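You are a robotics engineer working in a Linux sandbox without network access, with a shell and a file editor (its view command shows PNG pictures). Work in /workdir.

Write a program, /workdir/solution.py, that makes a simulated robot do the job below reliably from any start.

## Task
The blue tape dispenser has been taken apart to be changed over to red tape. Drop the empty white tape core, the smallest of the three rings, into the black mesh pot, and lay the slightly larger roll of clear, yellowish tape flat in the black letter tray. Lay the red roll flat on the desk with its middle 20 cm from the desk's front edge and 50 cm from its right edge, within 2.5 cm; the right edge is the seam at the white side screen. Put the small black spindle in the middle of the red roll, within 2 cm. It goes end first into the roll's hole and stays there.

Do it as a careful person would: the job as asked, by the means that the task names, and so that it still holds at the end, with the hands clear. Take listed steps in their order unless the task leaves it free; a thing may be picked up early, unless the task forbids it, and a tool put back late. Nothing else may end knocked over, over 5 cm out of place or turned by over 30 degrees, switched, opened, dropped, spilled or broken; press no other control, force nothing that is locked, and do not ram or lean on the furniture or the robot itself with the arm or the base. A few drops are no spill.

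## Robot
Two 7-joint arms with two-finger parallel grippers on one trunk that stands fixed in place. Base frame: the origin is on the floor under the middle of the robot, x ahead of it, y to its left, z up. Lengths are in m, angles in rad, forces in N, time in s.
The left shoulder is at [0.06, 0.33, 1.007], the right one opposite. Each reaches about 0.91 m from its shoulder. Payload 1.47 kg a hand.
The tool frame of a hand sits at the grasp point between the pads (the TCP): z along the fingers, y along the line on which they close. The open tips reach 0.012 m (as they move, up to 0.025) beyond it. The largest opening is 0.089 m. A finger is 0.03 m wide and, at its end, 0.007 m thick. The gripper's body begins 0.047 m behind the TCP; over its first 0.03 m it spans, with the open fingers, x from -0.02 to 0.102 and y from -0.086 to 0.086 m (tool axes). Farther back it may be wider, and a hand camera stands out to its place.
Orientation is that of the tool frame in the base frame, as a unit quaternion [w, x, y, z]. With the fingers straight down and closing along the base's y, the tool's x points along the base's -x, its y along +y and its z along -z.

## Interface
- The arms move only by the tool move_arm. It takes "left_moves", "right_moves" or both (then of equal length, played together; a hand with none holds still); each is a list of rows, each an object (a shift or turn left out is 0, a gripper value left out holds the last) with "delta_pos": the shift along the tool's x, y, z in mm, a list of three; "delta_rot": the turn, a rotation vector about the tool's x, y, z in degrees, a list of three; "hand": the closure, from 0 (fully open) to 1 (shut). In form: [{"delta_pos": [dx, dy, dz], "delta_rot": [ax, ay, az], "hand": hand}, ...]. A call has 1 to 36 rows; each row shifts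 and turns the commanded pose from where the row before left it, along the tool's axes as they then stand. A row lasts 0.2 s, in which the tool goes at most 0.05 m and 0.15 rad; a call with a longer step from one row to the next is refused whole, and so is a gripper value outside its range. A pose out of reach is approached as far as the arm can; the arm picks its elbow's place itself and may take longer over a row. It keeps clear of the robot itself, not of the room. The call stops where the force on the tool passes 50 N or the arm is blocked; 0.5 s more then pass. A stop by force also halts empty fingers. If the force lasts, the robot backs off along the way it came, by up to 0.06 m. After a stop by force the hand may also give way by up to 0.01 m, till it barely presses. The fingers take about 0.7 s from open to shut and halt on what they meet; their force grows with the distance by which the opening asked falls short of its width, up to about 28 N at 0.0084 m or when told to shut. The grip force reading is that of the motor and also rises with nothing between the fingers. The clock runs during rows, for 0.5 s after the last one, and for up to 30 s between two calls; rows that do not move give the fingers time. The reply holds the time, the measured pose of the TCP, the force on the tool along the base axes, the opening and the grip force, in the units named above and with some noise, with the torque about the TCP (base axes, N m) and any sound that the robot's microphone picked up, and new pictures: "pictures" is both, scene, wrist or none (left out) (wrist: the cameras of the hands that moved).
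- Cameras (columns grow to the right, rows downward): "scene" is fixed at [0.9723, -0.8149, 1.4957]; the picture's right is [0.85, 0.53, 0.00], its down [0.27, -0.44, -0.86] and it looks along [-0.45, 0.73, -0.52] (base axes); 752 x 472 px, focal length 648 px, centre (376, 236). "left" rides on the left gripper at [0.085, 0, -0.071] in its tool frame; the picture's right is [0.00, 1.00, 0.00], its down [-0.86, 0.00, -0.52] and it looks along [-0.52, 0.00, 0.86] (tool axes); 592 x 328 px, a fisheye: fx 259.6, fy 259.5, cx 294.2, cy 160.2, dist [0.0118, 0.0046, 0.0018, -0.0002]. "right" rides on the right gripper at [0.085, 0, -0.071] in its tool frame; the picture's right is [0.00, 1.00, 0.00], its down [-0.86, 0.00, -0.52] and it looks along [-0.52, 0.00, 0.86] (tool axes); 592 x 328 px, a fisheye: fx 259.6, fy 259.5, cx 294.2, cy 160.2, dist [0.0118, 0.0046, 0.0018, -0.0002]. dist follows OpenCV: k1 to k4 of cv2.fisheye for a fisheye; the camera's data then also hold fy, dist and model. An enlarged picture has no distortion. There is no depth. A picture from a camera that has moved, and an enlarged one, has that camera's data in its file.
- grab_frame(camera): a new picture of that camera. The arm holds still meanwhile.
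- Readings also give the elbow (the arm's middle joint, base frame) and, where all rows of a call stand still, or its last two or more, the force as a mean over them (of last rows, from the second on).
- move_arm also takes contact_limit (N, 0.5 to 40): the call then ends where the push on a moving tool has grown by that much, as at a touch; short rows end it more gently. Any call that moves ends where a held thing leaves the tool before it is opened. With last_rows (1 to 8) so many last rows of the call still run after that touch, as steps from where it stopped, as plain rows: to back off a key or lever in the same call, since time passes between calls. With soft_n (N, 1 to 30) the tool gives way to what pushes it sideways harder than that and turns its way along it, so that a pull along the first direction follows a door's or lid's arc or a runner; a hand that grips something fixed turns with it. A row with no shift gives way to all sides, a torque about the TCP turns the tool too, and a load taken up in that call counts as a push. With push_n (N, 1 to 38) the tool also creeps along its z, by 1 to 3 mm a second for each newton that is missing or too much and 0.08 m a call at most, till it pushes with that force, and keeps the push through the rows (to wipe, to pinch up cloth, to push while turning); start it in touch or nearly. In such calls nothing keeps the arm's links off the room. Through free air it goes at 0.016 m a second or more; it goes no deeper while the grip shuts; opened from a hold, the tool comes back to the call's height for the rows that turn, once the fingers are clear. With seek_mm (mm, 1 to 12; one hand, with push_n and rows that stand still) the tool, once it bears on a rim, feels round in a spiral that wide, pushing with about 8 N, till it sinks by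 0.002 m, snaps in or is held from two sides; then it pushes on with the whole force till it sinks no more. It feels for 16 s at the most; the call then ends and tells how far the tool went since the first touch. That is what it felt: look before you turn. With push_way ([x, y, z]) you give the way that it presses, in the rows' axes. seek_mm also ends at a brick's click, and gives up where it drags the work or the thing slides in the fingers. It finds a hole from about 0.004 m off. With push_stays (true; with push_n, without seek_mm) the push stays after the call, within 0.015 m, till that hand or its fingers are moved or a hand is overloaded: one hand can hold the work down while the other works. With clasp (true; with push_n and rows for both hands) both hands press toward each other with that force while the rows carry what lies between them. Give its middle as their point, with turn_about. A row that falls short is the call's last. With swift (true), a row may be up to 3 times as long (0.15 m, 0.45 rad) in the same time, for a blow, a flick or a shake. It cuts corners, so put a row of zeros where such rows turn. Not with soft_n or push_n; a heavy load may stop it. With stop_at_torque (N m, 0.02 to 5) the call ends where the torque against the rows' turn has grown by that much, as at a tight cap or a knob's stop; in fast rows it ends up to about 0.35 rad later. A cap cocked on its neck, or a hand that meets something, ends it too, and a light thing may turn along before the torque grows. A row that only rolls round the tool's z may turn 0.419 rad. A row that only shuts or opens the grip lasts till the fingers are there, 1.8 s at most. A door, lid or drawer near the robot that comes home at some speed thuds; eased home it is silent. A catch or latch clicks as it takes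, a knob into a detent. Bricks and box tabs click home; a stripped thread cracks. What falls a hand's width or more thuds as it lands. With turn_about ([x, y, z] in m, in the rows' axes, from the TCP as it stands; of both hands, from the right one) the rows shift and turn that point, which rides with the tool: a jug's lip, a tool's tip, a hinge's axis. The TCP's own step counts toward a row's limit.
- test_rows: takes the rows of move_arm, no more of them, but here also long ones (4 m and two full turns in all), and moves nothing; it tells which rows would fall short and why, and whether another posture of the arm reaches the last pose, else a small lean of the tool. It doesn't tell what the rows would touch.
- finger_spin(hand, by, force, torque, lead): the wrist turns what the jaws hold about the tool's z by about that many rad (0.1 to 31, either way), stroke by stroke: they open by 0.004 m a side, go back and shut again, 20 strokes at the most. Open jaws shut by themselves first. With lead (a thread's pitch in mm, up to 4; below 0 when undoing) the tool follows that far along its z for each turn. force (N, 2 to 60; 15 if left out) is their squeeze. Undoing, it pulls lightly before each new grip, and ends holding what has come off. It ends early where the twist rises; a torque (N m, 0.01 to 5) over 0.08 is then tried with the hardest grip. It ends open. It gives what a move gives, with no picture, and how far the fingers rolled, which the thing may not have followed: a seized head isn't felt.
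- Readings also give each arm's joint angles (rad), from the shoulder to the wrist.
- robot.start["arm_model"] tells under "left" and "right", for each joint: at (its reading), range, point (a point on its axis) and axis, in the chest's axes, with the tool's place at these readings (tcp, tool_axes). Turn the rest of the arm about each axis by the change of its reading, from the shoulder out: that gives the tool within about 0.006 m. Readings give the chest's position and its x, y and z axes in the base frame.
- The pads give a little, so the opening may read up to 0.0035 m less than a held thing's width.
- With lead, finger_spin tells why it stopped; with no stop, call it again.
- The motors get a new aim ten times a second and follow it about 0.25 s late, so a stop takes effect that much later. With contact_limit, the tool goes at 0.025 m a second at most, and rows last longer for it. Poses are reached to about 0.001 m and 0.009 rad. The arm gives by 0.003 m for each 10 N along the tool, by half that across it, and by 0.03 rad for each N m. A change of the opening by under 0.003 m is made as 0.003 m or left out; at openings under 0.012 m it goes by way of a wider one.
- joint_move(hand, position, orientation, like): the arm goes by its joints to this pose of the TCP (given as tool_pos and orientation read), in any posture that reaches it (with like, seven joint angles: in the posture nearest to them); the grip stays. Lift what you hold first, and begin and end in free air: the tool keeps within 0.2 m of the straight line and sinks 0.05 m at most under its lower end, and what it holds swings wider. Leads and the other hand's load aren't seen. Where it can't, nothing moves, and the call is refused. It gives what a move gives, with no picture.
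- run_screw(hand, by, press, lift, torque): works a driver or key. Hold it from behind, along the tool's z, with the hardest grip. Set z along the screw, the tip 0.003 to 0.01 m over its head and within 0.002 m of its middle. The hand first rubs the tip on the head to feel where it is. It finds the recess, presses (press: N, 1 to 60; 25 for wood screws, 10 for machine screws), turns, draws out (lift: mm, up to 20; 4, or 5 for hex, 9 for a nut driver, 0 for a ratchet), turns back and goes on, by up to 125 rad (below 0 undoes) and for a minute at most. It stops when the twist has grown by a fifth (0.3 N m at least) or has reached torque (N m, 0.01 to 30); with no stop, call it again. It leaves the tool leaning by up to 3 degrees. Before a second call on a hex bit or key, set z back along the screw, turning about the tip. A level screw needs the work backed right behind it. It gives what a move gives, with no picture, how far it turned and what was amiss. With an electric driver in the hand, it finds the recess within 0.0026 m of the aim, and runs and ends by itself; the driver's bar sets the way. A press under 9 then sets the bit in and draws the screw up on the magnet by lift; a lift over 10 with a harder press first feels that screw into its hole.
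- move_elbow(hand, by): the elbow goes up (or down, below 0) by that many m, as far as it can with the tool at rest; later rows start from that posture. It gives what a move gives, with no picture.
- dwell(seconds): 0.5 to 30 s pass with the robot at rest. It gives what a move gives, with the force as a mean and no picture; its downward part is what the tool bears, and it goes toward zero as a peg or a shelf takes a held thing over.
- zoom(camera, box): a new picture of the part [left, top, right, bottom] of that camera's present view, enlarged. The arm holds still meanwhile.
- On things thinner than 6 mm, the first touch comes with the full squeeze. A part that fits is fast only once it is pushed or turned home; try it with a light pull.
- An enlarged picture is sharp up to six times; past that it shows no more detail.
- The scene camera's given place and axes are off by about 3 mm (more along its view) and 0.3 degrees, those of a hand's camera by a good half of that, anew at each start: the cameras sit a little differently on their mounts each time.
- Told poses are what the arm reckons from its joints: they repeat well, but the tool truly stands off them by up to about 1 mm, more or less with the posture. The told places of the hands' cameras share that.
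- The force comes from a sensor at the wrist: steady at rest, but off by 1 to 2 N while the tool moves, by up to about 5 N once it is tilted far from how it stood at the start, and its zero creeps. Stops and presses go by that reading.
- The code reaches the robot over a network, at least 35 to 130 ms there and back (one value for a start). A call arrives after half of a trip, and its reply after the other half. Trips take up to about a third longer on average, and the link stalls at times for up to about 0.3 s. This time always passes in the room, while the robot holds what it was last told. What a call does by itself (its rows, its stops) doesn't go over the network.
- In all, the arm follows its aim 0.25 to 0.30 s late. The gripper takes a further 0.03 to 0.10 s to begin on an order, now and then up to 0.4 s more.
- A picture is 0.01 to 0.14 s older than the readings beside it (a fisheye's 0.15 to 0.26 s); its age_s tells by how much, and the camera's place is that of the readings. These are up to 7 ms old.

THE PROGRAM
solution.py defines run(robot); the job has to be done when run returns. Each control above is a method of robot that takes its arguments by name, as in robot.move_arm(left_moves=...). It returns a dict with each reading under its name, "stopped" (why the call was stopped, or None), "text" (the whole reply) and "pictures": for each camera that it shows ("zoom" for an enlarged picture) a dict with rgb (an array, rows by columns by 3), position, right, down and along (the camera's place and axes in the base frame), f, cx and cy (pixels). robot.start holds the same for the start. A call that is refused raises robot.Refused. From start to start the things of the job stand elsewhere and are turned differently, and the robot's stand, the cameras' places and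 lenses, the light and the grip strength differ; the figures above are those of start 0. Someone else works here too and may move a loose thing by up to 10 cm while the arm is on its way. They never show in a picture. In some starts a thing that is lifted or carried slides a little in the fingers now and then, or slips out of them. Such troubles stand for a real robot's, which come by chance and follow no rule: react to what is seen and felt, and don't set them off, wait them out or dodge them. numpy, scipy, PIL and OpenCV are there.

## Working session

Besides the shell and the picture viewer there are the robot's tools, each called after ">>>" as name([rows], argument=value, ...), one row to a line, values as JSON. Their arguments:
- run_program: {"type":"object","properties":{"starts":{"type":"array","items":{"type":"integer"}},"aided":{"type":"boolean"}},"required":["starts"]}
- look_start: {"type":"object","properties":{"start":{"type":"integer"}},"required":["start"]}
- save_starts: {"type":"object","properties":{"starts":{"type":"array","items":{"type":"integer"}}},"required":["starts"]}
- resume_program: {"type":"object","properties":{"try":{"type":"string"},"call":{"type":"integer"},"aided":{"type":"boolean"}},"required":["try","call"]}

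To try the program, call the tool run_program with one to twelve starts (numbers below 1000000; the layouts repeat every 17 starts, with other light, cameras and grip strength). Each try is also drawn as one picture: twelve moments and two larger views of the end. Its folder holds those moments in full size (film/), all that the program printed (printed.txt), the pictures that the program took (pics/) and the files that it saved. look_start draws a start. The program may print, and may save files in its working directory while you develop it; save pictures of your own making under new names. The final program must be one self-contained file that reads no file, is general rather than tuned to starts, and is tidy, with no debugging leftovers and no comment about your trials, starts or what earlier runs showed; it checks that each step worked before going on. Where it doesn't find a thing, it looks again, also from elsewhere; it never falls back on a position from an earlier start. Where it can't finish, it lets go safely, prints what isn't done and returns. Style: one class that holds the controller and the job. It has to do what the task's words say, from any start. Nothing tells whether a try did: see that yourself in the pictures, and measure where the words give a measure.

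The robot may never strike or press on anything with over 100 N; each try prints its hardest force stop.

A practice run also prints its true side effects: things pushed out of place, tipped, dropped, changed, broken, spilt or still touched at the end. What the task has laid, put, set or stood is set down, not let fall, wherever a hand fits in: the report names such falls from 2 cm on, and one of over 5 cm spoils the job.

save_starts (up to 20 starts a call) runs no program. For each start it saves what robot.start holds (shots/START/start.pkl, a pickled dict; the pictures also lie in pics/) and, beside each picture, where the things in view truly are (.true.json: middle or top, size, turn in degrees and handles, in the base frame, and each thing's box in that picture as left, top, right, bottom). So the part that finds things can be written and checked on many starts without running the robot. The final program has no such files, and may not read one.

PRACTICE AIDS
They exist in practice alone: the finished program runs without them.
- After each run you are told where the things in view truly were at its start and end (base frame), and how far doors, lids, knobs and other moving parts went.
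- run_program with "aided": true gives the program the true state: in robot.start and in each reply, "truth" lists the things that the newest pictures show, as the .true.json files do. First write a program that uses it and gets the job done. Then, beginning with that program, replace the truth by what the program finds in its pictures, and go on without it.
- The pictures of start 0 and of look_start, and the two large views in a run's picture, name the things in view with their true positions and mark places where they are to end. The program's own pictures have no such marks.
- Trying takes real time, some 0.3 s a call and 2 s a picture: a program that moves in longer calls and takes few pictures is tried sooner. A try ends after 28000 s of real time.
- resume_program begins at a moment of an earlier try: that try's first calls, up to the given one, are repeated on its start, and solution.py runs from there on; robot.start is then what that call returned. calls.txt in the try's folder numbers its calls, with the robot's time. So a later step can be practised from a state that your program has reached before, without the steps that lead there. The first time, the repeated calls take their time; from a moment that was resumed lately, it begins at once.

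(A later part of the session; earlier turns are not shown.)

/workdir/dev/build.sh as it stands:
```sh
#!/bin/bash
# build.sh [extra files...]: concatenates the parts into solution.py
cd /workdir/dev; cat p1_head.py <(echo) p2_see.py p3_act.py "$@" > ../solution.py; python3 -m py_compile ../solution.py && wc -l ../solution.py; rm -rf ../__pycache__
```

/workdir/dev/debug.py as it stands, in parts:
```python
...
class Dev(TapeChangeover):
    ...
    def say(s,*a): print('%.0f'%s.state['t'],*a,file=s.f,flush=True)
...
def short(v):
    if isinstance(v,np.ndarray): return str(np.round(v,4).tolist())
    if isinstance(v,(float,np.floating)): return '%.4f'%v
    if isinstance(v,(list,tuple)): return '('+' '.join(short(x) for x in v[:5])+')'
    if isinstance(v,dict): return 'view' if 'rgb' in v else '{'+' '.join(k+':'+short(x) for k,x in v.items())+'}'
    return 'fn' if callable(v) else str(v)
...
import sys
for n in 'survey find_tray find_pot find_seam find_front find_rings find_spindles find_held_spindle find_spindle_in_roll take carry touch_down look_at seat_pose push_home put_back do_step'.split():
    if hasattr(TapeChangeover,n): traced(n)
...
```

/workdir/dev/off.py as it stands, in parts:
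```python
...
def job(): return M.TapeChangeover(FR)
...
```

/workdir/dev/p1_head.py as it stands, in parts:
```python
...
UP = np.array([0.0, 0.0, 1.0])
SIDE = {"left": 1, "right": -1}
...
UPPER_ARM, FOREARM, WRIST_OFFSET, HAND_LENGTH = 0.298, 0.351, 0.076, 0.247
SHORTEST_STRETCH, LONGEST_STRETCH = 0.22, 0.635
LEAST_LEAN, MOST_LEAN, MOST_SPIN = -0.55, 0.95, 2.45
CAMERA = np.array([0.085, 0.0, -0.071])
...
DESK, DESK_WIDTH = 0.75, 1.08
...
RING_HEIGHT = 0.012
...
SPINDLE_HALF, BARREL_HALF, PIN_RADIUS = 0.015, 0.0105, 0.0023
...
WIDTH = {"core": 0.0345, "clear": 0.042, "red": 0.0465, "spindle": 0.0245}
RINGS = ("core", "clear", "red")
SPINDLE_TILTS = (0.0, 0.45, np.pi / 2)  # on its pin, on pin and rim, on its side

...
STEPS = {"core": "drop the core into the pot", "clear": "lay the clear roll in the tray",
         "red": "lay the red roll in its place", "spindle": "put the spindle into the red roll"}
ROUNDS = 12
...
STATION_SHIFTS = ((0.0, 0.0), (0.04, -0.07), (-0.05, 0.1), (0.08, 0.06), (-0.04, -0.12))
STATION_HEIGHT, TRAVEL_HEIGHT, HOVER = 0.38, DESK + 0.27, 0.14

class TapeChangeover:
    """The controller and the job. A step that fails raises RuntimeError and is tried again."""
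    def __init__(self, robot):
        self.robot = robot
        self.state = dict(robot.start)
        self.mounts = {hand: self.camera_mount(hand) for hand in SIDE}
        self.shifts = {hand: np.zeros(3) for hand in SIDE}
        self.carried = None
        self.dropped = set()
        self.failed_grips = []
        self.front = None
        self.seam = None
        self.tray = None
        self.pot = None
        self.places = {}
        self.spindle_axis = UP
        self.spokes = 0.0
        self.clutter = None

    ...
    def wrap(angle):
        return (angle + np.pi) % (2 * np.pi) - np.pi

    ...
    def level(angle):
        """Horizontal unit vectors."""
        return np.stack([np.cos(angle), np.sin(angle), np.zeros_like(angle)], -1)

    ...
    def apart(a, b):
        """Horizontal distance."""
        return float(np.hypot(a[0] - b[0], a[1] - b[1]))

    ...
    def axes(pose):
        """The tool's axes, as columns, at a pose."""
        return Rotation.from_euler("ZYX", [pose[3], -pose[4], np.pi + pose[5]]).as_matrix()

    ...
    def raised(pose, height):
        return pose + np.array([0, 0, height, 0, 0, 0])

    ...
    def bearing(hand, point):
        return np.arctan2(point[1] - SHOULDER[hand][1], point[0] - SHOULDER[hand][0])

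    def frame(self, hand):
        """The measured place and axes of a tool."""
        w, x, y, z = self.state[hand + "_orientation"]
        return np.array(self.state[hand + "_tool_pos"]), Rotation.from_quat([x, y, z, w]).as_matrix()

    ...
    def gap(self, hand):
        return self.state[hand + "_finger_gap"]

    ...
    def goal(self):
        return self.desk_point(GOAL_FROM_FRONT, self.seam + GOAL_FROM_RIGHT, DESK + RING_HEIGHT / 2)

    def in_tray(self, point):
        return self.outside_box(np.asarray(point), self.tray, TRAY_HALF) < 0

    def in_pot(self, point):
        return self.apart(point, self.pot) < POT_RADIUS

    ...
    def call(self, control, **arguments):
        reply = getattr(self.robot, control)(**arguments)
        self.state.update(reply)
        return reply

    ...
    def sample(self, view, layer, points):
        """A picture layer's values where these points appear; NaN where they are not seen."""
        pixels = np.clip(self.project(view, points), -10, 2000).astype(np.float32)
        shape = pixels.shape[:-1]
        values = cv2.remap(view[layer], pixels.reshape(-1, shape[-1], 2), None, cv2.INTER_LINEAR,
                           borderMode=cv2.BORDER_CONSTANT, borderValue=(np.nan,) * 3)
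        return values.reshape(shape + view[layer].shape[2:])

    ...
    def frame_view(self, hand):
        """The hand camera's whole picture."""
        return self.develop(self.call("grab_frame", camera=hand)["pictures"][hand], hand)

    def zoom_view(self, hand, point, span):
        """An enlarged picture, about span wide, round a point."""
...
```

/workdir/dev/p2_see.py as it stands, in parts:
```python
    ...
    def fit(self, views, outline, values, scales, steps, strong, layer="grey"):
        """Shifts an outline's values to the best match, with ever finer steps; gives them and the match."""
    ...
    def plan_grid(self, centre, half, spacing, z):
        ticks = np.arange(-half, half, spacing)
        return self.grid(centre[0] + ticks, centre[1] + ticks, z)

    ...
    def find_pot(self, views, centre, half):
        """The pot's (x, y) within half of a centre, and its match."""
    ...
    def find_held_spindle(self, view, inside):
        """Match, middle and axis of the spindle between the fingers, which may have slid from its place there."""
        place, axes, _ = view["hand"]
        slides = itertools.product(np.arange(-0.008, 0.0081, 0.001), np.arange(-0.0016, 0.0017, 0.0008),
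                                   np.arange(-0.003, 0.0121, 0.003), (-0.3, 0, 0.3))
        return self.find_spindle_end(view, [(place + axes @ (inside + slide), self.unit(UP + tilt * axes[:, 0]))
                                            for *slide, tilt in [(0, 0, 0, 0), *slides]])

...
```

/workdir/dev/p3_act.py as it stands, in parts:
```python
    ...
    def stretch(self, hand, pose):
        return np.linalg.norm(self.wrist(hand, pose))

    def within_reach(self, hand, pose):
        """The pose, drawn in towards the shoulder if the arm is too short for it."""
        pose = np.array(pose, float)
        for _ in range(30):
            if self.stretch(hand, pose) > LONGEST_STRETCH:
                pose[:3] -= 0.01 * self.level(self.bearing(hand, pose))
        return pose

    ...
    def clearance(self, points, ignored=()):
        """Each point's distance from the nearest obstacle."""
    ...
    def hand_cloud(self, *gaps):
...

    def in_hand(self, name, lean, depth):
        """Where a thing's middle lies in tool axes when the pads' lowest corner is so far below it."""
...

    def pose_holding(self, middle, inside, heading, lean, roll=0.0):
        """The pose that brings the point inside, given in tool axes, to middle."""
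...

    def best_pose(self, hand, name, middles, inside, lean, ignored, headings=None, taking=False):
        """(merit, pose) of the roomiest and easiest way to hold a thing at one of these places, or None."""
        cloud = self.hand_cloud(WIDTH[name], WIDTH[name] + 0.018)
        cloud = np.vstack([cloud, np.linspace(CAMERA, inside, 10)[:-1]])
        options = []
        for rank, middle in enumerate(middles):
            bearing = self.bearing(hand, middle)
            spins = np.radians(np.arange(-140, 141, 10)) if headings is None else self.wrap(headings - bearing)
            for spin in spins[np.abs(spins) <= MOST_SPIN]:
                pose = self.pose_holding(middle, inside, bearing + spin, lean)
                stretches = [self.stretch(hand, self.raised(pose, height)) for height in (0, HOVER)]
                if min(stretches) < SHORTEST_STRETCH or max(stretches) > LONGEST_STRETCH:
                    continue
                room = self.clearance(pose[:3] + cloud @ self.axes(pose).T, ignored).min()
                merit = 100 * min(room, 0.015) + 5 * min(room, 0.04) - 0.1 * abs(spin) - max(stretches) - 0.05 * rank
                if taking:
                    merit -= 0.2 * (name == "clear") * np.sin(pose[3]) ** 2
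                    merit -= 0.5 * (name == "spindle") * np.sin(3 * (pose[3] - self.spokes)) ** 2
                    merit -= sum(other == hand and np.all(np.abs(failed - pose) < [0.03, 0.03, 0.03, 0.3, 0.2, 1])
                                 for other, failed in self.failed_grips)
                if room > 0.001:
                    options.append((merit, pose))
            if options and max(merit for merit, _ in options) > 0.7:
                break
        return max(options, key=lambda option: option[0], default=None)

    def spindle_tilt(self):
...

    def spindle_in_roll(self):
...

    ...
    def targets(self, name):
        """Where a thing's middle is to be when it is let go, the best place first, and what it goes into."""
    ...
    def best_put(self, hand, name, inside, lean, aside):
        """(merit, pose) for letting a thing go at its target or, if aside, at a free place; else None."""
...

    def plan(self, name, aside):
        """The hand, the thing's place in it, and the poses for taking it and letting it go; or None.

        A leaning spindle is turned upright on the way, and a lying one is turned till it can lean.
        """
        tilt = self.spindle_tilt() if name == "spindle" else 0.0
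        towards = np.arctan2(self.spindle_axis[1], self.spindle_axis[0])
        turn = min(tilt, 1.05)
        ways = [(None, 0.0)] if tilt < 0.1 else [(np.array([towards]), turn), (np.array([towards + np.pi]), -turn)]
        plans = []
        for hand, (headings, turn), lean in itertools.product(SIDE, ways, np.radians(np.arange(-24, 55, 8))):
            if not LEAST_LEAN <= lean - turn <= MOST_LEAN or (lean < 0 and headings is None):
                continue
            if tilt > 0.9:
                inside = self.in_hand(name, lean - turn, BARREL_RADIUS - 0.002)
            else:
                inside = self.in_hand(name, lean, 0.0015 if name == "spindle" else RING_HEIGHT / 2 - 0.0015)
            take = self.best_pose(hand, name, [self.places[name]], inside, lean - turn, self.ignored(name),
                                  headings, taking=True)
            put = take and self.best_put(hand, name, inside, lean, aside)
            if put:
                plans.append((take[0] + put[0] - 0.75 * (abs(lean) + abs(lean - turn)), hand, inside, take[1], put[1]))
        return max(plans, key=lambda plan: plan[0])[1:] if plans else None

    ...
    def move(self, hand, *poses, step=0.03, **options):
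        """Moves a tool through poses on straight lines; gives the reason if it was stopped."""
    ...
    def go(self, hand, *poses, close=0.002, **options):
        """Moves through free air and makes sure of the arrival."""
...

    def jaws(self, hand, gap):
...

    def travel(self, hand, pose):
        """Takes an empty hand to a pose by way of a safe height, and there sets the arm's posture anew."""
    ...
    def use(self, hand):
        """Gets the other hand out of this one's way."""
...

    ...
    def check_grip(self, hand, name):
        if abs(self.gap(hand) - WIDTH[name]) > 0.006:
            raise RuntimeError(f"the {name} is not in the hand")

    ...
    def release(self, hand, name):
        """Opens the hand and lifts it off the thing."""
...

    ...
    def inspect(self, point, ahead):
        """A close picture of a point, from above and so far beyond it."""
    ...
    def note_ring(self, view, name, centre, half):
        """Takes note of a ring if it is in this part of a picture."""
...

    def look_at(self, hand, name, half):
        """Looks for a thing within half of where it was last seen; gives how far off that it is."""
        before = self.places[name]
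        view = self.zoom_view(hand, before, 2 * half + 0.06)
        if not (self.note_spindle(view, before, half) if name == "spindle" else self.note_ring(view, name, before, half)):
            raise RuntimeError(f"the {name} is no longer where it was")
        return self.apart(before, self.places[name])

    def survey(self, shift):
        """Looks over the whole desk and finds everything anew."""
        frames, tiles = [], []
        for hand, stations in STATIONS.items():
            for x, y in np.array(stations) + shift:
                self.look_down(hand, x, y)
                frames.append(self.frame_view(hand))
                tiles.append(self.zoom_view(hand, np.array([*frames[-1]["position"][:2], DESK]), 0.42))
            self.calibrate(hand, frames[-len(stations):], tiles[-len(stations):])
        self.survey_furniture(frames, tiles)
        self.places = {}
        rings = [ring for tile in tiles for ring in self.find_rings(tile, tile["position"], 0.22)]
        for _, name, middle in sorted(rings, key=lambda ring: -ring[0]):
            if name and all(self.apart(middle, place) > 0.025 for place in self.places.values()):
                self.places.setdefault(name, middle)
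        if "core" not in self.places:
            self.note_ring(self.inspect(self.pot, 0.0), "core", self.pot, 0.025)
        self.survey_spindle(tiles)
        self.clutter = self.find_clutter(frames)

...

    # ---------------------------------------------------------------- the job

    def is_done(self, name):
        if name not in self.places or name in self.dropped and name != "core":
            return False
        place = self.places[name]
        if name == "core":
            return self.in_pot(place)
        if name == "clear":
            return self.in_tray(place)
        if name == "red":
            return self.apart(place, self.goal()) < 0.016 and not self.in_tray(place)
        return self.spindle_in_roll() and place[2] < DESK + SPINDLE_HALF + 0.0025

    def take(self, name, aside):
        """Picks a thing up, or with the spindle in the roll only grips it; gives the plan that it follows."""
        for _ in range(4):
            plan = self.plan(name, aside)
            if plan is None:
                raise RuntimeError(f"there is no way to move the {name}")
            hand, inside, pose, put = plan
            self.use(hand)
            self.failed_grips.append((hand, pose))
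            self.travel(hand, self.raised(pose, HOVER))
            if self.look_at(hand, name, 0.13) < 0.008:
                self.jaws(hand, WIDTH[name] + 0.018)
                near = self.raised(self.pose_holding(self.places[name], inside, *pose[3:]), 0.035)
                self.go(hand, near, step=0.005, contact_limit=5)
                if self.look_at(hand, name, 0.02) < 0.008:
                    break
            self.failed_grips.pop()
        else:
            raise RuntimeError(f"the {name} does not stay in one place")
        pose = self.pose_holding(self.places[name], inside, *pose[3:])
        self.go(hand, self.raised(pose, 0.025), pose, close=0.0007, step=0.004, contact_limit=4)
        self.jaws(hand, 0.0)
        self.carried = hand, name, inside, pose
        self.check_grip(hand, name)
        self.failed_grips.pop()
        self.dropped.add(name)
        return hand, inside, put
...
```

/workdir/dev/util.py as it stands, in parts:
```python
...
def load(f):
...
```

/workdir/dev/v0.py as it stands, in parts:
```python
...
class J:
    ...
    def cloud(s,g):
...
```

```bash
cd /workdir; cat > /tmp/m11.py <<'E'
import sys; sys.path.insert(0,'/workdir/dev'); sys.path.insert(0,'/tmp')
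from off import *
j=job(); j.front,j.seam,j.tray,j.pot,j.places,j.clutter=pickle.load(open('/tmp/w_2002.pkl','rb'))
print(j.tray)
for p in ([.87,-.16,.756],[.9,-.07,.756]):
  j.places['clear']=np.array(p)
  for lean in np.radians(np.arange(24,66,8)):
    ins=j.in_hand('clear',lean,.0045); cloud=j.hand_cloud(.042,.06); row=[]
    for spin in np.radians([-40,-20,0,20,40]):
        pose=j.pose_holding(p,ins,j.bearing('right',p)+spin,lean); P=pose[:3]+cloud@j.axes(pose).T
        row.append('%.3f/%.3f/%.3f'%(j.stretch('right',pose),j.stretch('right',j.raised(pose,.14)),j.clearance(P,('clear',)).min()))
    put=j.best_put('right','clear',ins,lean,False); put2=j.best_put('right','clear',ins,lean,True)
    print(int(np.degrees(lean)),row,'lowest %.3f'%(P[:,2].min()-.75),put is not None,put2 is not None)
E
python3 /tmp/m11.py
```

```text
[ 0.64 -0.3   4.71]
24 ['0.679/0.689/-0.002', '0.662/0.670/0.003', '0.656/0.664/0.009', '0.662/0.670/0.007', '0.679/0.689/-0.001'] lowest 0.001 True True
32 ['0.659/0.665/-0.005', '0.637/0.641/-0.004', '0.630/0.633/0.001', '0.637/0.641/-0.000', '0.659/0.665/-0.004'] lowest 0.002 True True
40 ['0.642/0.643/-0.005', '0.616/0.614/-0.005', '0.608/0.604/-0.005', '0.616/0.614/-0.004', '0.642/0.643/-0.005'] lowest 0.001 True True
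48 ['0.629/0.624/-0.005', '0.600/0.591/-0.005', '0.592/0.581/-0.005', '0.600/0.591/-0.005', '0.629/0.624/-0.005'] lowest 0.001 True True
56 ['0.619/0.609/-0.005', '0.590/0.574/-0.005', '0.584/0.564/-0.005', '0.590/0.574/-0.005', '0.619/0.609/-0.005'] lowest 0.002 True True
64 ['0.613/0.597/-0.005', '0.584/0.562/-0.005', '0.584/0.554/-0.005', '0.584/0.562/-0.005', '0.613/0.597/-0.005'] lowest 0.001 True True
24 ['0.731/0.739/0.043', '0.713/0.721/0.035', '0.707/0.715/0.029', '0.713/0.721/0.040', '0.731/0.739/0.046'] lowest 0.001 True True
32 ['0.711/0.716/0.031', '0.689/0.692/0.029', '0.681/0.684/0.027', '0.689/0.692/0.031', '0.711/0.716/0.031'] lowest 0.002 True True
40 ['0.693/0.694/0.019', '0.667/0.665/0.023', '0.659/0.656/0.025', '0.667/0.665/0.016', '0.693/0.694/0.014'] lowest 0.001 True True
48 ['0.679/0.675/0.009', '0.651/0.643/0.014', '0.643/0.632/0.017', '0.651/0.643/0.003', '0.679/0.675/0.001'] lowest 0.001 True True
56 ['0.669/0.660/-0.005', '0.640/0.625/0.008', '0.634/0.616/0.008', '0.640/0.625/-0.003', '0.669/0.660/-0.005'] lowest 0.002 True True
64 ['0.663/0.648/-0.005', '0.634/0.613/0.004', '0.633/0.606/-0.000', '0.634/0.613/-0.005', '0.663/0.648/-0.005'] lowest 0.001 True True
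```

```bash
cd /workdir; python3 - <<'E'
def rep(s,a,b):
    assert s.count(a)==1,(s.count(a),a); return s.replace(a,b)
s=open('dev/p1_head.py').read()
s=rep(s,"SHORTEST_STRETCH, LONGEST_STRETCH = 0.22, 0.635","SHORTEST_STRETCH, EASY_STRETCH, LONGEST_STRETCH = 0.22, 0.632, 0.644")
s=rep(s,"-0.55, 0.95, 2.45","-0.55, 1.0, 2.45")
s=rep(s,"        self.dropped = set()\n","        self.lifted = set()\n")
s=rep(s,'RINGS = ("core", "clear", "red")\n','')
s=rep(s,"STATION_HEIGHT, TRAVEL_HEIGHT, HOVER = 0.38, DESK + 0.27, 0.14","STATION_HEIGHT, TRAVEL_HEIGHT, HOVER, LOWEST_CARRY = 0.38, DESK + 0.27, 0.14, 0.035")
open('dev/p1_head.py','w').write(s)

s=open('dev/p3_act.py').read()
s=rep(s,"            if self.stretch(hand, pose) > LONGEST_STRETCH:\n                pose[:3] -=","            if self.stretch(hand, pose) > EASY_STRETCH:\n                pose[:3] -=")
s=rep(s,"""                merit = 100 * min(room, 0.015) + 5 * min(room, 0.04) - 0.1 * abs(spin) - max(stretches) - 0.05 * rank
""","""                merit = 100 * min(room, 0.015) + 5 * min(room, 0.04) - 0.1 * abs(spin) - 0.05 * rank
                merit -= max(stretches) + 50 * max(max(stretches) - EASY_STRETCH, 0)
""")
s=rep(s,"np.arange(-24, 55, 8)","np.arange(-24, 57, 8)")
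s=rep(s,"""        if abs(self.gap(hand) - WIDTH[name]) > 0.006:""","""        if abs(self.gap(hand) - WIDTH[name]) > 0.005:""")
s=rep(s,'''    def look_at(self, hand, name, half):''','''    def note_pot(self, hand):
        """Takes note of the pot if a hand's camera shows it at or near its last place."""
        views = [self.frame_view(hand)]
        pot, score = max(self.fit(views, self.pot_edges, self.pot, (1, 1), (0.004, 0.002), 0.4),
                         self.find_pot(views, self.pot, 0.12), key=lambda fit: fit[1])
        if score > 0.3:
            self.pot = pot
        return score > 0.3

    def look_into_pot(self):
        """Takes note of the core if it lies in the pot or, once dropped, shows there light on the dark bottom."""
        view = self.inspect(self.pot, 0.0)
        if not self.note_ring(view, "core", self.pot, 0.025) and "core" in self.lifted:
            grey = self.sample(view, "grey", self.plan_grid(self.pot, 0.025, 0.001, DESK + RING_HEIGHT))
            if np.ptp(np.percentile(np.nan_to_num(grey), (20, 95))) > 0.6:
                self.places["core"] = np.array([*self.pot, DESK + RING_HEIGHT])

    def look_at(self, hand, name, half):''')
s=rep(s,"""            self.note_ring(self.inspect(self.pot, 0.0), "core", self.pot, 0.025)
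        self.survey_spindle""","""            self.look_into_pot()
        self.survey_spindle""")
a=s.index('    # ---------------------------------------------------------------- the job')
s=s[:a]+'''    # ---------------------------------------------------------------- the job

    def in_place(self, name):
        if name not in self.places:
            return False
        place = self.places[name]
        if name == "core":
            return self.in_pot(place)
        if name == "clear":
            return self.in_tray(place)
        if name == "red":
            return self.apart(place, self.goal()) < 0.016 and not self.in_tray(place)
        return self.spindle_in_roll() and place[2] < DESK + SPINDLE_HALF + 0.0025

    def is_done(self, name):
        """A roll that fell into its place is laid anew, if a hand can get at it."""
        fell = name in ("clear", "red") and name in self.lifted
        return self.in_place(name) and not (fell and self.plan(name, False))

    def approach(self, name, aside):
        """Brings a hand close over a thing, planning anew while the looks on the way show a change."""
        for _ in range(4):
            plan = self.plan(name, aside)
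            if plan is None:
                raise RuntimeError(f"there is no way to move the {name}")
            hand, inside, pose, _ = plan
            self.use(hand)
            self.failed_grips.append((hand, pose))
            self.travel(hand, self.raised(pose, HOVER))
            pot = self.pot
            self.note_pot(hand)
            if max(self.look_at(hand, name, 0.13), self.apart(pot, self.pot)) < 0.01:
                self.jaws(hand, WIDTH[name] + 0.018)
                near = self.raised(self.pose_holding(self.places[name], inside, *pose[3:]), 0.035)
                self.go(hand, near, step=0.005, contact_limit=5)
                if self.look_at(hand, name, 0.02) < 0.008:
                    return plan
            self.failed_grips.pop()
        raise RuntimeError(f"the {name} does not stay in one place")

    def take(self, name, aside):
        """Grips a thing; gives the hand, the thing's place in it and the pose for letting it go."""
        hand, inside, pose, put = self.approach(name, aside)
        pose = self.pose_holding(self.places[name], inside, *pose[3:])
        self.go(hand, self.raised(pose, 0.025), pose, close=0.0007, step=0.004, contact_limit=4)
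        self.carried = hand, name, inside, pose
        self.jaws(hand, 0.0)
        self.check_grip(hand, name)
        self.failed_grips.pop()
        self.lifted.add(name)
        return hand, inside, put

    def lay(self, hand, name, inside, pose):
        """Carries the held thing to a pose, sets it down and lets it go."""
        self.carry(hand, name, inside, self.raised(pose, LOWEST_CARRY))
        if self.touch_down(hand, pose) > 0.0105:
            raise RuntimeError(f"something is in the way under the {name}")
        self.check_grip(hand, name)
        self.release(hand, name)
        self.lifted.discard(name)

    def drop_core(self):
        hand, inside, put = self.take("core", False)
        height = 0.05
        for _ in range(5):
            aim = self.pot
            self.carry(hand, "core", inside, self.raised(put, height))
            if not self.note_pot(hand):
                raise RuntimeError("the pot is no longer where it was")
            steady = self.apart(aim, self.pot) < 0.008
            if steady and height == 0:
                self.release(hand, "core")
                del self.places["core"]
                self.look_into_pot()
                return
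            option = self.best_put(hand, "core", inside, put[4], False)
            if option is None:
                break
            put, height = option[1], 0 if steady else 0.05
        raise RuntimeError("the hand does not get over the pot")

    def move_thing(self, name, aside):
        """Takes a thing to its target or, if aside, to a free place, and looks at it there."""
        hand, inside, put = self.take(name, aside)
        together = ("red", "spindle") if name == "red" and self.spindle_in_roll() else (name,)
        self.lay(hand, name, inside, put)
        shift = put[:3] + self.axes(put) @ inside - self.places[name]
        for moved in together:
            self.places[moved] = self.places[moved] + shift
        self.look_at(hand, name, 0.04)

    def behind(self, seat):
        """A pose near the seat from which the camera sees the roll past the held spindle."""
        cloud = self.hand_cloud(WIDTH["spindle"])
        for back, height in ((0.04, 0.03), (0.035, 0.045), (0.025, 0.06), (0.015, 0.075), (0.0, 0.09)):
            pose = self.raised(seat, height)
            pose[:3] -= back * self.level(seat[3])
            if self.clearance(pose[:3] + cloud @ self.axes(pose).T, ("spindle", "red")).min() > 0.01:
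                break
        return pose

    def seat_pose(self, hand, inside):
        """Looks at the held spindle and at the roll; gives the pose that seats it, and its place in the hand."""
        place, axes = self.frame(hand)
        view = self.zoom_view(hand, (place + axes @ inside + self.places["red"]) / 2, 0.1)
        score, middle, axis = self.find_held_spindle(view, inside)
        inside = axes.T @ (middle - place)
        if score < 0.5:
            raise RuntimeError("the spindle is not to be seen in the hand")
        if not self.note_ring(view, "red", self.places["red"], 0.015) or not self.in_place("red"):
            raise RuntimeError("the red roll is no longer where it was")
        upright = Rotation.align_vectors([UP], [axis])[0] * Rotation.from_matrix(axes)
        heading, pitch, roll = upright.as_euler("ZYX")
        seat = self.pose_holding(self.targets("spindle")[0][0], inside, heading, -pitch, self.wrap(roll - np.pi))
        return seat, inside

    def push_home(self, hand, seat):
        """Presses the spindle down and, if it sinks to its seat, lets go and looks at it."""
        self.call("move_arm", **{hand + "_moves": [{"delta_pos": [0, 0, 0]}] * 10}, push_n=14,
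                  push_way=(self.frame(hand)[1].T @ -UP).tolist())
        if self.pose(hand)[2] - seat[2] > 0.0045:
            return False
        self.move(hand, self.raised(self.pose(hand), 0.007), step=0.002)
        self.release(hand, "spindle")
        self.places["spindle"] = self.targets("spindle")[0][0]
        self.look_at(hand, "spindle", 0.02)
        return True

    def insert_spindle(self):
        hand, inside, seat = self.take("spindle", False)
        if self.spindle_in_roll() and self.push_home(hand, seat):
            return
        for _ in range(5):
            self.carry(hand, "spindle", inside, self.behind(seat), ("red",))
            before = seat
            seat, inside = self.seat_pose(hand, inside)
            if self.apart(before, seat) > 0.01 or np.abs(before - seat)[4:].max() > 0.1:
                continue
            self.go(hand, self.raised(seat, 0.025), self.raised(seat, 0.012), close=0.0003, step=0.005, contact_limit=4)
            height = self.touch_down(hand, seat)
            self.check_grip(hand, "spindle")
            if height < 0.0068 and self.push_home(hand, seat):
                return
        raise RuntimeError("the spindle does not go into the roll")

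    def do_step(self, name):
        if name not in self.places:
            raise RuntimeError(f"the {name} is not to be seen")
        if name == "red" and "spindle" in self.places and not self.spindle_in_roll():
            if self.apart(self.places["spindle"], self.goal()) < 0.045:
                self.move_thing("spindle", aside=True)
        if name == "spindle" and self.spindle_tilt() > 0.9 or self.plan(name, False) is None:
            self.move_thing(name, aside=True)
        if name == "core":
            self.drop_core()
        elif name == "spindle":
            self.insert_spindle()
        else:
            self.move_thing(name, aside=False)
        if not self.in_place(name):
            raise RuntimeError(f"the {name} is not to be seen in its place")

    def put_back(self):
        """Sets down whatever a hand still holds: where it came from if possible, else where the hand is."""
        if self.carried is None:
            return
        hand, name, inside, origin = self.carried
        try:
            self.check_grip(hand, name)
            self.lay(hand, name, inside, origin)
        except (RuntimeError, self.robot.Refused):
            if self.gap(hand) > 0.01:
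                pose = self.pose(hand)
                self.move(hand, self.raised(pose, DESK - pose[2]), step=0.005, contact_limit=3)
            self.release(hand, name)

    def attempt(self, action, *arguments):
        """Tells whether an action went through."""
        try:
            action(*arguments)
        except (RuntimeError, self.robot.Refused) as trouble:
            print(f"Trouble: {trouble}.")
            return False
        return True

    def run(self):
        """Surveys the desk and does the open steps in their order, till a survey shows that none is left."""
        undone = list(STEPS)
        for shift in itertools.islice(itertools.cycle(STATION_SHIFTS), ROUNDS):
            if not self.attempt(self.survey, shift):
                continue
            undone = [name for name in STEPS if not self.is_done(name)]
            if not undone:
                break
            while undone and self.attempt(self.do_step, undone[0]):
                undone.pop(0)
            self.attempt(self.put_back)
        for hand in SIDE:
            self.attempt(self.park, hand)
        print("Not done: " + "; ".join(STEPS[name] for name in undone) + "." if undone else "All four steps are done.")


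def run(robot):
    TapeChangeover(robot).run()
'''
open('dev/p3_act.py','w').write(s)
s=open('dev/debug.py').read()
s=s.replace("put_back do_step'","put_back do_step note_pot look_into_pot'")
open('dev/debug.py','w').write(s)
E
cat > dev/fault.py <<'E'

# ======== fault injection (development only): which fault is chosen by the core's true start place ========
class Fault(Dev):
    fired=False; mode=None
    def drop_at(s,hand,name,inside,end,share,extra,gap):
        start=s.pose(hand); mid=start+(np.array(end)-start)*share; mid[3:]=start[3:]; mid[2]=max(start[2],end[2])+extra
        s.go(hand,s.raised(start,mid[2]-start[2]),mid,step=0.02)
        s.say('FAULT drop',name,short(mid)); s.jaws(hand,gap); s.jaws(hand,0.0)
    def carry(s,hand,name,inside,end,into=()):
        m=s.mode
        if not s.fired and m[0]=='drop' and m[1]==name:
            s.fired=True
            if len(m)>4:
                p=s.pose(hand); s.go(hand,s.raised(p,.04)); p=s.pose(hand); p[4]+=m[4]; s.go(hand,p)
            s.drop_at(hand,name,inside,end,m[2],m[3],WIDTH[name]+0.006)
        return super().carry(hand,name,inside,end,into)
    def seat_pose(s,hand,inside):
        seat,inside=super().seat_pose(hand,inside)
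        if not s.fired and s.mode[0] in('offset','offsetpush'):
            s.fired=True; s.say('FAULT offset'); seat=seat+np.array([*s.mode[1],0,0,0,0]); s.lie=s.mode[0]=='offsetpush'
        return seat,inside
    lie=False
    def touch_down(s,hand,pose):
        h=super().touch_down(hand,pose)
        if s.lie: s.lie=False; return 0.005
        if not s.fired and s.mode[0]=='ribs' and s.carried[1]=='spindle':
            s.fired=True; s.say('FAULT ribs')
            s.call('move_arm',**{hand+'_moves':[{'delta_pos':[0,0,0]}]*5},push_n=s.mode[1],push_way=(s.frame(hand)[1].T@-UP).tolist()); return 0.0072
        return h
    def push_home(s,hand,seat):
        if not s.fired and s.mode[0]=='letgo':
            s.fired=True; s.say('FAULT letgo'); s.jaws(hand,.032); s.release(hand,'spindle'); raise RuntimeError('fault')
        return super().push_home(hand,seat)
    def survey(s,shift):
        super().survey(shift)
        if not s.fired and s.mode[0]=='belief':
            s.fired=True; d=np.array([*s.mode[2],0]); n=s.mode[1]; s.say('FAULT belief')
            if n=='pot': s.pot=s.pot+d[:2]
            elif n=='tray': s.tray=s.tray+d
            else: s.places[n]=s.places[n]+d
def run(robot):
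    j=Fault(robot); core=np.array([t['centre'][:2] for t in robot.start['truth'] if t['name']=='pen pot'][0])
    j.mode=min(MODES,key=lambda m:np.linalg.norm(core-m[0]))[1]; print('mode',j.mode)
    try: j.run()
    except Abort: print('ABORTED by guard')
E
cat > /tmp/modes.py <<'E'
import sys,json
# usage: modes.py "{start: mode}"
D=eval(sys.argv[1]); out=[]
for st,m in D.items():
    p=[t['centre'][:2] for t in json.load(open(f'/workdir/shots/{st%17}/pics/000_scene.true.json'))['things'] if t['name']=='pen pot'][0]
    out.append((p,m))
open('/workdir/dev/modes.py','w').write('MODES=%r\n'%out); print(list(D))
E
python3 /tmp/modes.py "{3000:('drop','spindle',.5,0.0),3001:('drop','spindle',.5,0.0,.5),3002:('drop','spindle',.4,0.06,.3),3003:('offset',(.003,0)),3004:('offsetpush',(0,.003)),3005:('ribs',7),3006:('belief','pot',(.07,-.05)),3007:('drop','core',.3,0.)}"; dev/build.sh debug.py fault.py modes.py
```

```text
[3000, 3001, 3002, 3003, 3004, 3005, 3006, 3007]
1295 ../solution.py
```

>>> run_program(starts=[3000,3001,3002,3003,3004,3005,3006,3007], aided=true)

```text
start 3000: the program ran to its end; ended at 324 s after 194 calls; force stops 0; side effects: none; picture: runs/013_start3000/film.png
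truly, at the start (base frame, m): empty tape core middle [0.55, 0.026, 0.756], turned -112.0 degrees; pen pot middle [0.443, 0.292, 0.799], turned 41.0 degrees; clear tape roll middle [0.801, -0.072, 0.756], turned -90.0 degrees; letter tray middle [0.57, -0.247, 0.782], turned -177.0 degrees; red marking tape middle [0.554, 0.398, 0.756], turned -7.0 degrees; middle desk top [0.69, 0.08, 0.75], turned -90.0 degrees; tape spindle middle [0.646, 0.254, 0.765], turned 161.0 degrees; eraser middle [0.54, 0.48, 0.756], turned -90.0 degrees
truly, at the end (base frame, m): empty tape core middle [0.443, 0.291, 0.76], turned -89.0 degrees; pen pot middle [0.443, 0.292, 0.799], turned 41.0 degrees; clear tape roll middle [0.568, -0.245, 0.76], turned -99.0 degrees; letter tray middle [0.57, -0.247, 0.782], turned -177.0 degrees; red marking tape middle [0.601, 0.042, 0.756], turned -43.0 degrees; middle desk top [0.69, 0.08, 0.75], turned -90.0 degrees; tape spindle middle [0.601, 0.042, 0.765], turned 144.0 degrees; stapler arm middle [0.531, -0.65, 0.791], turned to -0.0 degrees (shut 0.0, open 9.0); eraser middle [0.54, 0.48, 0.756], turned -90.0 degrees; stapler middle [0.53, -0.65, 0.766], turned -20.0 degrees
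truly, parts that move: stapler arm turns from 0 (shut) to 9 (open) degrees: -0 at the start, -0 to -0 on the way, -0 at the end; front right aerial turns from 0 (shut) to -75 (open) degrees: -16.2 at the start, -16.2 to -16.2 on the way, -16.2 at the end; pairing button slides from 0 (shut) to 2 (open) mm: -0 at the start, -0 to -0 on the way, -0 at the end; wi-fi button slides from 0 (shut) to 2 (open) mm: -0 at the start, -0 to -0 on the way, -0 at the end; router power button slides from 0 (shut) to 2 (open) mm: -0 at the start, -0 to -0 on the way, -0 at the end; right aerial turns from 0 (shut) to -75 (open) degrees: -5.1 at the start, -5.1 to -5.1 on the way, -5.1 at the end; cable flap turns from 0 (shut) to 100 (open) degrees: 27 at the start, 27 to 27 on the way, 27 at the end; socket switch turns from -9 (shut) to 9 (open) degrees: 9 at the start, 9 to 9 on the way, 9 at the end
mode ('drop', 'spindle', 0.5, 0.0)
Trouble: the spindle is not in the hand.
All four steps are done.

start 3001: the program ran to its end; ended at 375 s after 217 calls; force stops 0; side effects: none; picture: runs/013_start3001/film.png
truly, at the start (base frame, m): empty tape core middle [0.376, -0.219, 0.756], turned 1.0 degrees; pen pot middle [0.595, 0.237, 0.799], turned -35.0 degrees; clear tape roll middle [0.751, -0.122, 0.756], turned -90.0 degrees; letter tray middle [0.546, -0.333, 0.782], turned 0.0 degrees; red marking tape middle [0.552, 0.134, 0.756], turned -90.0 degrees; middle desk top [0.64, 0.03, 0.75], turned -90.0 degrees; tape spindle middle [0.595, 0.041, 0.765], turned 158.0 degrees
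truly, at the end (base frame, m): empty tape core middle [0.593, 0.236, 0.76], turned 173.0 degrees; pen pot middle [0.595, 0.237, 0.799], turned -35.0 degrees; clear tape roll middle [0.543, -0.332, 0.76], turned -107.0 degrees; letter tray middle [0.546, -0.333, 0.782], turned 0.0 degrees; red marking tape middle [0.551, -0.008, 0.756], turned -26.0 degrees; middle desk top [0.64, 0.03, 0.75], turned -90.0 degrees; tape spindle middle [0.551, -0.008, 0.765], turned 98.0 degrees; eraser middle [0.49, 0.43, 0.756], turned -90.0 degrees; stapler arm middle [0.481, -0.701, 0.791], turned to -0.0 degrees (shut 0.0, open 9.0); stapler middle [0.48, -0.7, 0.766], turned -20.0 degrees
truly, parts that move: stapler arm turns from 0 (shut) to 9 (open) degrees: -0 at the start, -0 to -0 on the way, -0 at the end; front right aerial turns from 0 (shut) to -75 (open) degrees: -16.2 at the start, -16.2 to -16.2 on the way, -16.2 at the end; wi-fi button slides from 0 (shut) to 2 (open) mm: -0 at the start, -0 to -0 on the way, -0 at the end; pairing button slides from 0 (shut) to 2 (open) mm: -0 at the start, -0 to -0 on the way, -0 at the end; router power button slides from 0 (shut) to 2 (open) mm: -0 at the start, -0 to -0 on the way, -0 at the end; right aerial turns from 0 (shut) to -75 (open) degrees: -5.1 at the start, -5.1 to -5.1 on the way, -5.1 at the end; left aerial turns from 0 (shut) to -75 (open) degrees: -11.8 at the start, -11.8 to -11.8 on the way, -11.8 at the end; front left aerial turns from 0 (shut) to 75 (open) degrees: 63.7 at the start, 63.7 to 63.7 on the way, 63.7 at the end
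mode ('drop', 'spindle', 0.5, 0.0, 0.5)
Trouble: the spindle is not in the hand.
All four steps are done.

start 3002: the program ran to its end; ended at 336 s after 193 calls; force stops 0; side effects: none; picture: runs/013_start3002/film.png
truly, at the start (base frame, m): empty tape core middle [0.449, 0.214, 0.756], turned 78.0 degrees; pen pot middle [0.653, 0.582, 0.799], turned -14.0 degrees; clear tape roll middle [0.801, -0.022, 0.756], turned -90.0 degrees; letter tray middle [0.574, -0.167, 0.782], turned -178.0 degrees; red marking tape middle [0.68, 0.341, 0.756], turned -46.0 degrees; middle desk top [0.69, 0.13, 0.75], turned -90.0 degrees; tape spindle middle [0.68, 0.153, 0.765], turned 14.0 degrees
truly, at the end (base frame, m): empty tape core middle [0.653, 0.582, 0.76], turned 40.0 degrees; pen pot middle [0.653, 0.582, 0.799], turned -14.0 degrees; clear tape roll middle [0.574, -0.164, 0.76], turned -116.0 degrees; letter tray middle [0.574, -0.167, 0.782], turned -178.0 degrees; red marking tape middle [0.6, 0.09, 0.756], turned -101.0 degrees; middle desk top [0.69, 0.13, 0.75], turned -90.0 degrees; tape spindle middle [0.6, 0.09, 0.765], turned -57.0 degrees; stapler arm middle [0.531, -0.601, 0.791], turned to -0.0 degrees (shut 0.0, open 9.0); eraser middle [0.54, 0.53, 0.756], turned -90.0 degrees; stapler middle [0.53, -0.6, 0.766], turned -20.0 degrees
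truly, parts that move: stapler arm turns from 0 (shut) to 9 (open) degrees: -0 at the start, -0 to -0 on the way, -0 at the end; front right aerial turns from 0 (shut) to -75 (open) degrees: -16.2 at the start, -16.2 to -16.2 on the way, -16.2 at the end; pairing button slides from 0 (shut) to 2 (open) mm: -0 at the start, -0 to -0 on the way, -0 at the end; wi-fi button slides from 0 (shut) to 2 (open) mm: -0 at the start, -0 to -0 on the way, -0 at the end; right aerial turns from 0 (shut) to -75 (open) degrees: -5.1 at the start, -5.1 to -5.1 on the way, -5.1 at the end; router power button slides from 0 (shut) to 2 (open) mm: -0 at the start, -0 to -0 on the way, -0 at the end; tape end slides from 0 (shut) to 90 (open) mm: 0 at the start, 0 to 0 on the way, 0 at the end; cable flap turns from 0 (shut) to 100 (open) degrees: 27 at the start, 27 to 27 on the way, 27 at the end
mode ('drop', 'spindle', 0.4, 0.06, 0.3)
Trouble: the spindle is not in the hand.
All four steps are done.

start 3003: the program ran to its end; ended at 277 s after 157 calls; force stops 0; side effects: none; picture: runs/013_start3003/film.png
truly, at the start (base frame, m): empty tape core middle [0.444, 0.195, 0.756], turned -91.0 degrees; pen pot middle [0.564, 0.335, 0.799], turned 17.0 degrees; clear tape roll middle [0.801, -0.022, 0.756], turned -90.0 degrees; letter tray middle [0.64, -0.2, 0.782], turned -90.0 degrees; red marking tape middle [0.492, 0.063, 0.756], turned 35.0 degrees; middle desk top [0.69, 0.13, 0.75], turned -90.0 degrees; tape spindle middle [0.739, 0.199, 0.765], turned -14.0 degrees; eraser middle [0.54, 0.53, 0.756], turned -90.0 degrees
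truly, at the end (base frame, m): empty tape core middle [0.561, 0.337, 0.76], turned -72.0 degrees; pen pot middle [0.564, 0.335, 0.799], turned 17.0 degrees; clear tape roll middle [0.64, -0.197, 0.76], turned -60.0 degrees; letter tray middle [0.64, -0.2, 0.782], turned -90.0 degrees; red marking tape middle [0.602, 0.088, 0.756], turned 43.0 degrees; middle desk top [0.69, 0.13, 0.75], turned -90.0 degrees; tape spindle middle [0.602, 0.089, 0.765], turned -28.0 degrees; stapler arm middle [0.531, -0.601, 0.791], turned to -0.0 degrees (shut 0.0, open 9.0); eraser middle [0.54, 0.53, 0.756], turned -90.0 degrees; stapler middle [0.53, -0.6, 0.766], turned -20.0 degrees
truly, parts that move: stapler arm turns from 0 (shut) to 9 (open) degrees: -0 at the start, -0 to -0 on the way, -0 at the end; front right aerial turns from 0 (shut) to -75 (open) degrees: -16.2 at the start, -16.2 to -16.2 on the way, -16.2 at the end; pairing button slides from 0 (shut) to 2 (open) mm: -0 at the start, -0 to -0 on the way, -0 at the end; wi-fi button slides from 0 (shut) to 2 (open) mm: -0 at the start, -0 to -0 on the way, -0 at the end; right aerial turns from 0 (shut) to -75 (open) degrees: -5.1 at the start, -5.1 to -5.1 on the way, -5.1 at the end; router power button slides from 0 (shut) to 2 (open) mm: -0 at the start, -0 to -0 on the way, -0 at the end; tape end slides from 0 (shut) to 90 (open) mm: 0 at the start, 0 to 0 on the way, 0 at the end; cable flap turns from 0 (shut) to 100 (open) degrees: 27 at the start, 27 to 27 on the way, 27 at the end
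mode ('offset', (0.003, 0))
All four steps are done.

start 3004: the program ran to its end; ended at 280 s after 156 calls; force stops 0; side effects: none; picture: runs/013_start3004/film.png
truly, at the start (base frame, m): empty tape core middle [0.426, 0.094, 0.756], turned -155.0 degrees; pen pot middle [0.681, 0.56, 0.799], turned -43.0 degrees; clear tape roll middle [0.751, -0.022, 0.756], turned -90.0 degrees; letter tray middle [0.485, -0.186, 0.782], turned 85.0 degrees; red marking tape middle [0.471, 0.166, 0.756], turned 94.0 degrees; middle desk top [0.64, 0.13, 0.75], turned -90.0 degrees; tape spindle middle [0.607, 0.066, 0.765], turned 4.0 degrees; eraser middle [0.49, 0.53, 0.756], turned -90.0 degrees
truly, at the end (base frame, m): empty tape core middle [0.68, 0.558, 0.76], turned -89.0 degrees; pen pot middle [0.681, 0.56, 0.799], turned -43.0 degrees; clear tape roll middle [0.485, -0.184, 0.76], turned -75.0 degrees; letter tray middle [0.485, -0.186, 0.782], turned 85.0 degrees; red marking tape middle [0.553, 0.093, 0.756], turned 90.0 degrees; middle desk top [0.64, 0.13, 0.75], turned -90.0 degrees; tape spindle middle [0.553, 0.093, 0.765], turned 25.0 degrees; stapler arm middle [0.481, -0.601, 0.791], turned to -0.0 degrees (shut 0.0, open 9.0); eraser middle [0.49, 0.53, 0.756], turned -90.0 degrees; stapler middle [0.48, -0.6, 0.766], turned -20.0 degrees; pen middle [0.58, -0.7, 0.755], turned -65.0 degrees; highlighter middle [0.64, -0.6, 0.759], turned -10.0 degrees
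truly, parts that move: stapler arm turns from 0 (shut) to 9 (open) degrees: -0 at the start, -0 to -0 on the way, -0 at the end; front right aerial turns from 0 (shut) to -75 (open) degrees: -16.2 at the start, -16.2 to -16.2 on the way, -16.2 at the end; pairing button slides from 0 (shut) to 2 (open) mm: -0 at the start, -0 to -0 on the way, -0 at the end; wi-fi button slides from 0 (shut) to 2 (open) mm: -0 at the start, -0 to -0 on the way, -0 at the end; right aerial turns from 0 (shut) to -75 (open) degrees: -5.1 at the start, -5.1 to -5.1 on the way, -5.1 at the end; router power button slides from 0 (shut) to 2 (open) mm: -0 at the start, -0 to -0 on the way, -0 at the end; tape end slides from 0 (shut) to 90 (open) mm: 0 at the start, 0 to 0 on the way, -0 at the end; cable flap turns from 0 (shut) to 100 (open) degrees: 27 at the start, 27 to 27 on the way, 27 at the end
mode ('offsetpush', (0, 0.003))
All four steps are done.

start 3005: the program ran to its end; ended at 375 s after 214 calls; force stops 0; side effects: none; picture: runs/013_start3005/film.png
truly, at the start (base frame, m): empty tape core middle [0.654, -0.102, 0.756], turned -45.0 degrees; pen pot middle [0.611, 0.159, 0.799], turned -56.0 degrees; clear tape roll middle [0.801, -0.122, 0.756], turned -90.0 degrees; letter tray middle [0.64, -0.3, 0.782], turned -90.0 degrees; red marking tape middle [0.724, 0.285, 0.756], turned 36.0 degrees; middle desk top [0.69, 0.03, 0.75], turned -90.0 degrees; tape spindle middle [0.681, -0.016, 0.765], turned -31.0 degrees
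truly, at the end (base frame, m): empty tape core middle [0.61, 0.157, 0.76], turned 8.0 degrees; pen pot middle [0.611, 0.159, 0.799], turned -56.0 degrees; clear tape roll middle [0.641, -0.301, 0.76], turned -43.0 degrees; letter tray middle [0.64, -0.3, 0.782], turned -90.0 degrees; red marking tape middle [0.605, -0.009, 0.756], turned 14.0 degrees; middle desk top [0.69, 0.03, 0.75], turned -90.0 degrees; tape spindle middle [0.605, -0.009, 0.765], turned -27.0 degrees; stapler arm middle [0.531, -0.7, 0.791], turned to -0.0 degrees (shut 0.0, open 9.0); eraser middle [0.54, 0.43, 0.756], turned -90.0 degrees; stapler middle [0.53, -0.7, 0.766], turned -20.0 degrees
truly, parts that move: stapler arm turns from 0 (shut) to 9 (open) degrees: -0 at the start, -0 to -0 on the way, -0 at the end; front right aerial turns from 0 (shut) to -75 (open) degrees: -16.2 at the start, -16.2 to -16.2 on the way, -16.2 at the end; wi-fi button slides from 0 (shut) to 2 (open) mm: -0 at the start, -0 to -0 on the way, -0 at the end; pairing button slides from 0 (shut) to 2 (open) mm: -0 at the start, -0 to -0 on the way, -0 at the end; router power button slides from 0 (shut) to 2 (open) mm: -0 at the start, -0 to -0 on the way, -0 at the end; right aerial turns from 0 (shut) to -75 (open) degrees: -5.1 at the start, -5.1 to -5.1 on the way, -5.1 at the end; cable flap turns from 0 (shut) to 100 (open) degrees: 27 at the start, 27 to 27 on the way, 27 at the end; tape end slides from 0 (shut) to 90 (open) mm: 0 at the start, 0 to 0 on the way, 0 at the end
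mode ('ribs', 7)
Trouble: the red roll is no longer where it was.
All four steps are done.

start 3006: the program ran to its end; ended at 270 s after 153 calls; force stops 0; side effects: none; picture: runs/013_start3006/film.png
truly, at the start (base frame, m): empty tape core middle [0.391, -0.023, 0.756], turned -22.0 degrees; pen pot middle [0.438, 0.204, 0.799], turned -95.0 degrees; clear tape roll middle [0.751, -0.072, 0.756], turned -90.0 degrees; letter tray middle [0.531, -0.26, 0.782], turned 88.0 degrees; red marking tape middle [0.709, 0.211, 0.756], turned -94.0 degrees; middle desk top [0.64, 0.08, 0.75], turned -90.0 degrees; tape spindle middle [0.664, 0.113, 0.765], turned 91.0 degrees; eraser middle [0.49, 0.48, 0.756], turned -90.0 degrees
truly, at the end (base frame, m): empty tape core middle [0.437, 0.205, 0.76], turned -7.0 degrees; pen pot middle [0.438, 0.204, 0.799], turned -95.0 degrees; clear tape roll middle [0.529, -0.259, 0.76], turned -102.0 degrees; letter tray middle [0.531, -0.26, 0.782], turned 88.0 degrees; red marking tape middle [0.551, 0.04, 0.756], turned -111.0 degrees; middle desk top [0.64, 0.08, 0.75], turned -90.0 degrees; tape spindle middle [0.551, 0.04, 0.765], turned 80.0 degrees; stapler arm middle [0.481, -0.65, 0.791], turned to -0.0 degrees (shut 0.0, open 9.0); eraser middle [0.49, 0.48, 0.756], turned -90.0 degrees; stapler middle [0.48, -0.65, 0.766], turned -20.0 degrees; highlighter middle [0.64, -0.65, 0.759], turned -10.0 degrees
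truly, parts that move: stapler arm turns from 0 (shut) to 9 (open) degrees: -0 at the start, -0 to -0 on the way, -0 at the end; front right aerial turns from 0 (shut) to -75 (open) degrees: -16.2 at the start, -16.2 to -16.2 on the way, -16.2 at the end; pairing button slides from 0 (shut) to 2 (open) mm: -0 at the start, -0 to -0 on the way, -0 at the end; wi-fi button slides from 0 (shut) to 2 (open) mm: -0 at the start, -0 to -0 on the way, -0 at the end; right aerial turns from 0 (shut) to -75 (open) degrees: -5.1 at the start, -5.1 to -5.1 on the way, -5.1 at the end; router power button slides from 0 (shut) to 2 (open) mm: -0 at the start, -0 to -0 on the way, -0 at the end; left aerial turns from 0 (shut) to -75 (open) degrees: -11.8 at the start, -11.8 to -11.8 on the way, -11.8 at the end; cable flap turns from 0 (shut) to 100 (open) degrees: 27 at the start, 27 to 27 on the way, 27 at the end
mode ('belief', 'pot', (0.07, -0.05))
All four steps are done.

start 3007: the program ran to its end; ended at 327 s after 189 calls; force stops 0; side effects: none; picture: runs/013_start3007/film.png
truly, at the start (base frame, m): empty tape core middle [0.475, 0.007, 0.756], turned -82.0 degrees; pen pot middle [0.551, 0.272, 0.799], turned 170.0 degrees; clear tape roll middle [0.801, -0.072, 0.756], turned -90.0 degrees; letter tray middle [0.64, -0.25, 0.782], turned -90.0 degrees; red marking tape middle [0.437, 0.295, 0.756], turned 49.0 degrees; middle desk top [0.69, 0.08, 0.75], turned -90.0 degrees; tape spindle middle [0.43, 0.128, 0.765], turned 122.0 degrees
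truly, at the end (base frame, m): empty tape core middle [0.551, 0.272, 0.76], turned -64.0 degrees; pen pot middle [0.551, 0.272, 0.799], turned 170.0 degrees; clear tape roll middle [0.643, -0.249, 0.76], turned -74.0 degrees; letter tray middle [0.64, -0.25, 0.782], turned -90.0 degrees; red marking tape middle [0.6, 0.039, 0.756], turned -23.0 degrees; middle desk top [0.69, 0.08, 0.75], turned -90.0 degrees; tape spindle middle [0.6, 0.039, 0.765], turned 142.0 degrees; stapler arm middle [0.531, -0.651, 0.791], turned to -0.0 degrees (shut 0.0, open 9.0); eraser middle [0.54, 0.48, 0.756], turned -90.0 degrees; stapler middle [0.53, -0.65, 0.766], turned -20.0 degrees
truly, parts that move: stapler arm turns from 0 (shut) to 9 (open) degrees: -0 at the start, -0 to -0 on the way, -0 at the end; front right aerial turns from 0 (shut) to -75 (open) degrees: -16.2 at the start, -16.2 to -16.2 on the way, -16.2 at the end; pairing button slides from 0 (shut) to 2 (open) mm: -0 at the start, -0 to -0 on the way, -0 at the end; wi-fi button slides from 0 (shut) to 2 (open) mm: -0 at the start, -0 to -0 on the way, -0 at the end; router power button slides from 0 (shut) to 2 (open) mm: -0 at the start, -0 to -0 on the way, -0 at the end; right aerial turns from 0 (shut) to -75 (open) degrees: -5.1 at the start, -5.1 to -5.1 on the way, -5.1 at the end; cable flap turns from 0 (shut) to 100 (open) degrees: 27 at the start, 27 to 27 on the way, 27 at the end; tape end slides from 0 (shut) to 90 (open) mm: 0 at the start, 0 to 0 on the way, -0 at the end
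mode ('drop', 'core', 0.3, 0.0)
Trouble: the core is not in the hand.
All four steps are done.
```

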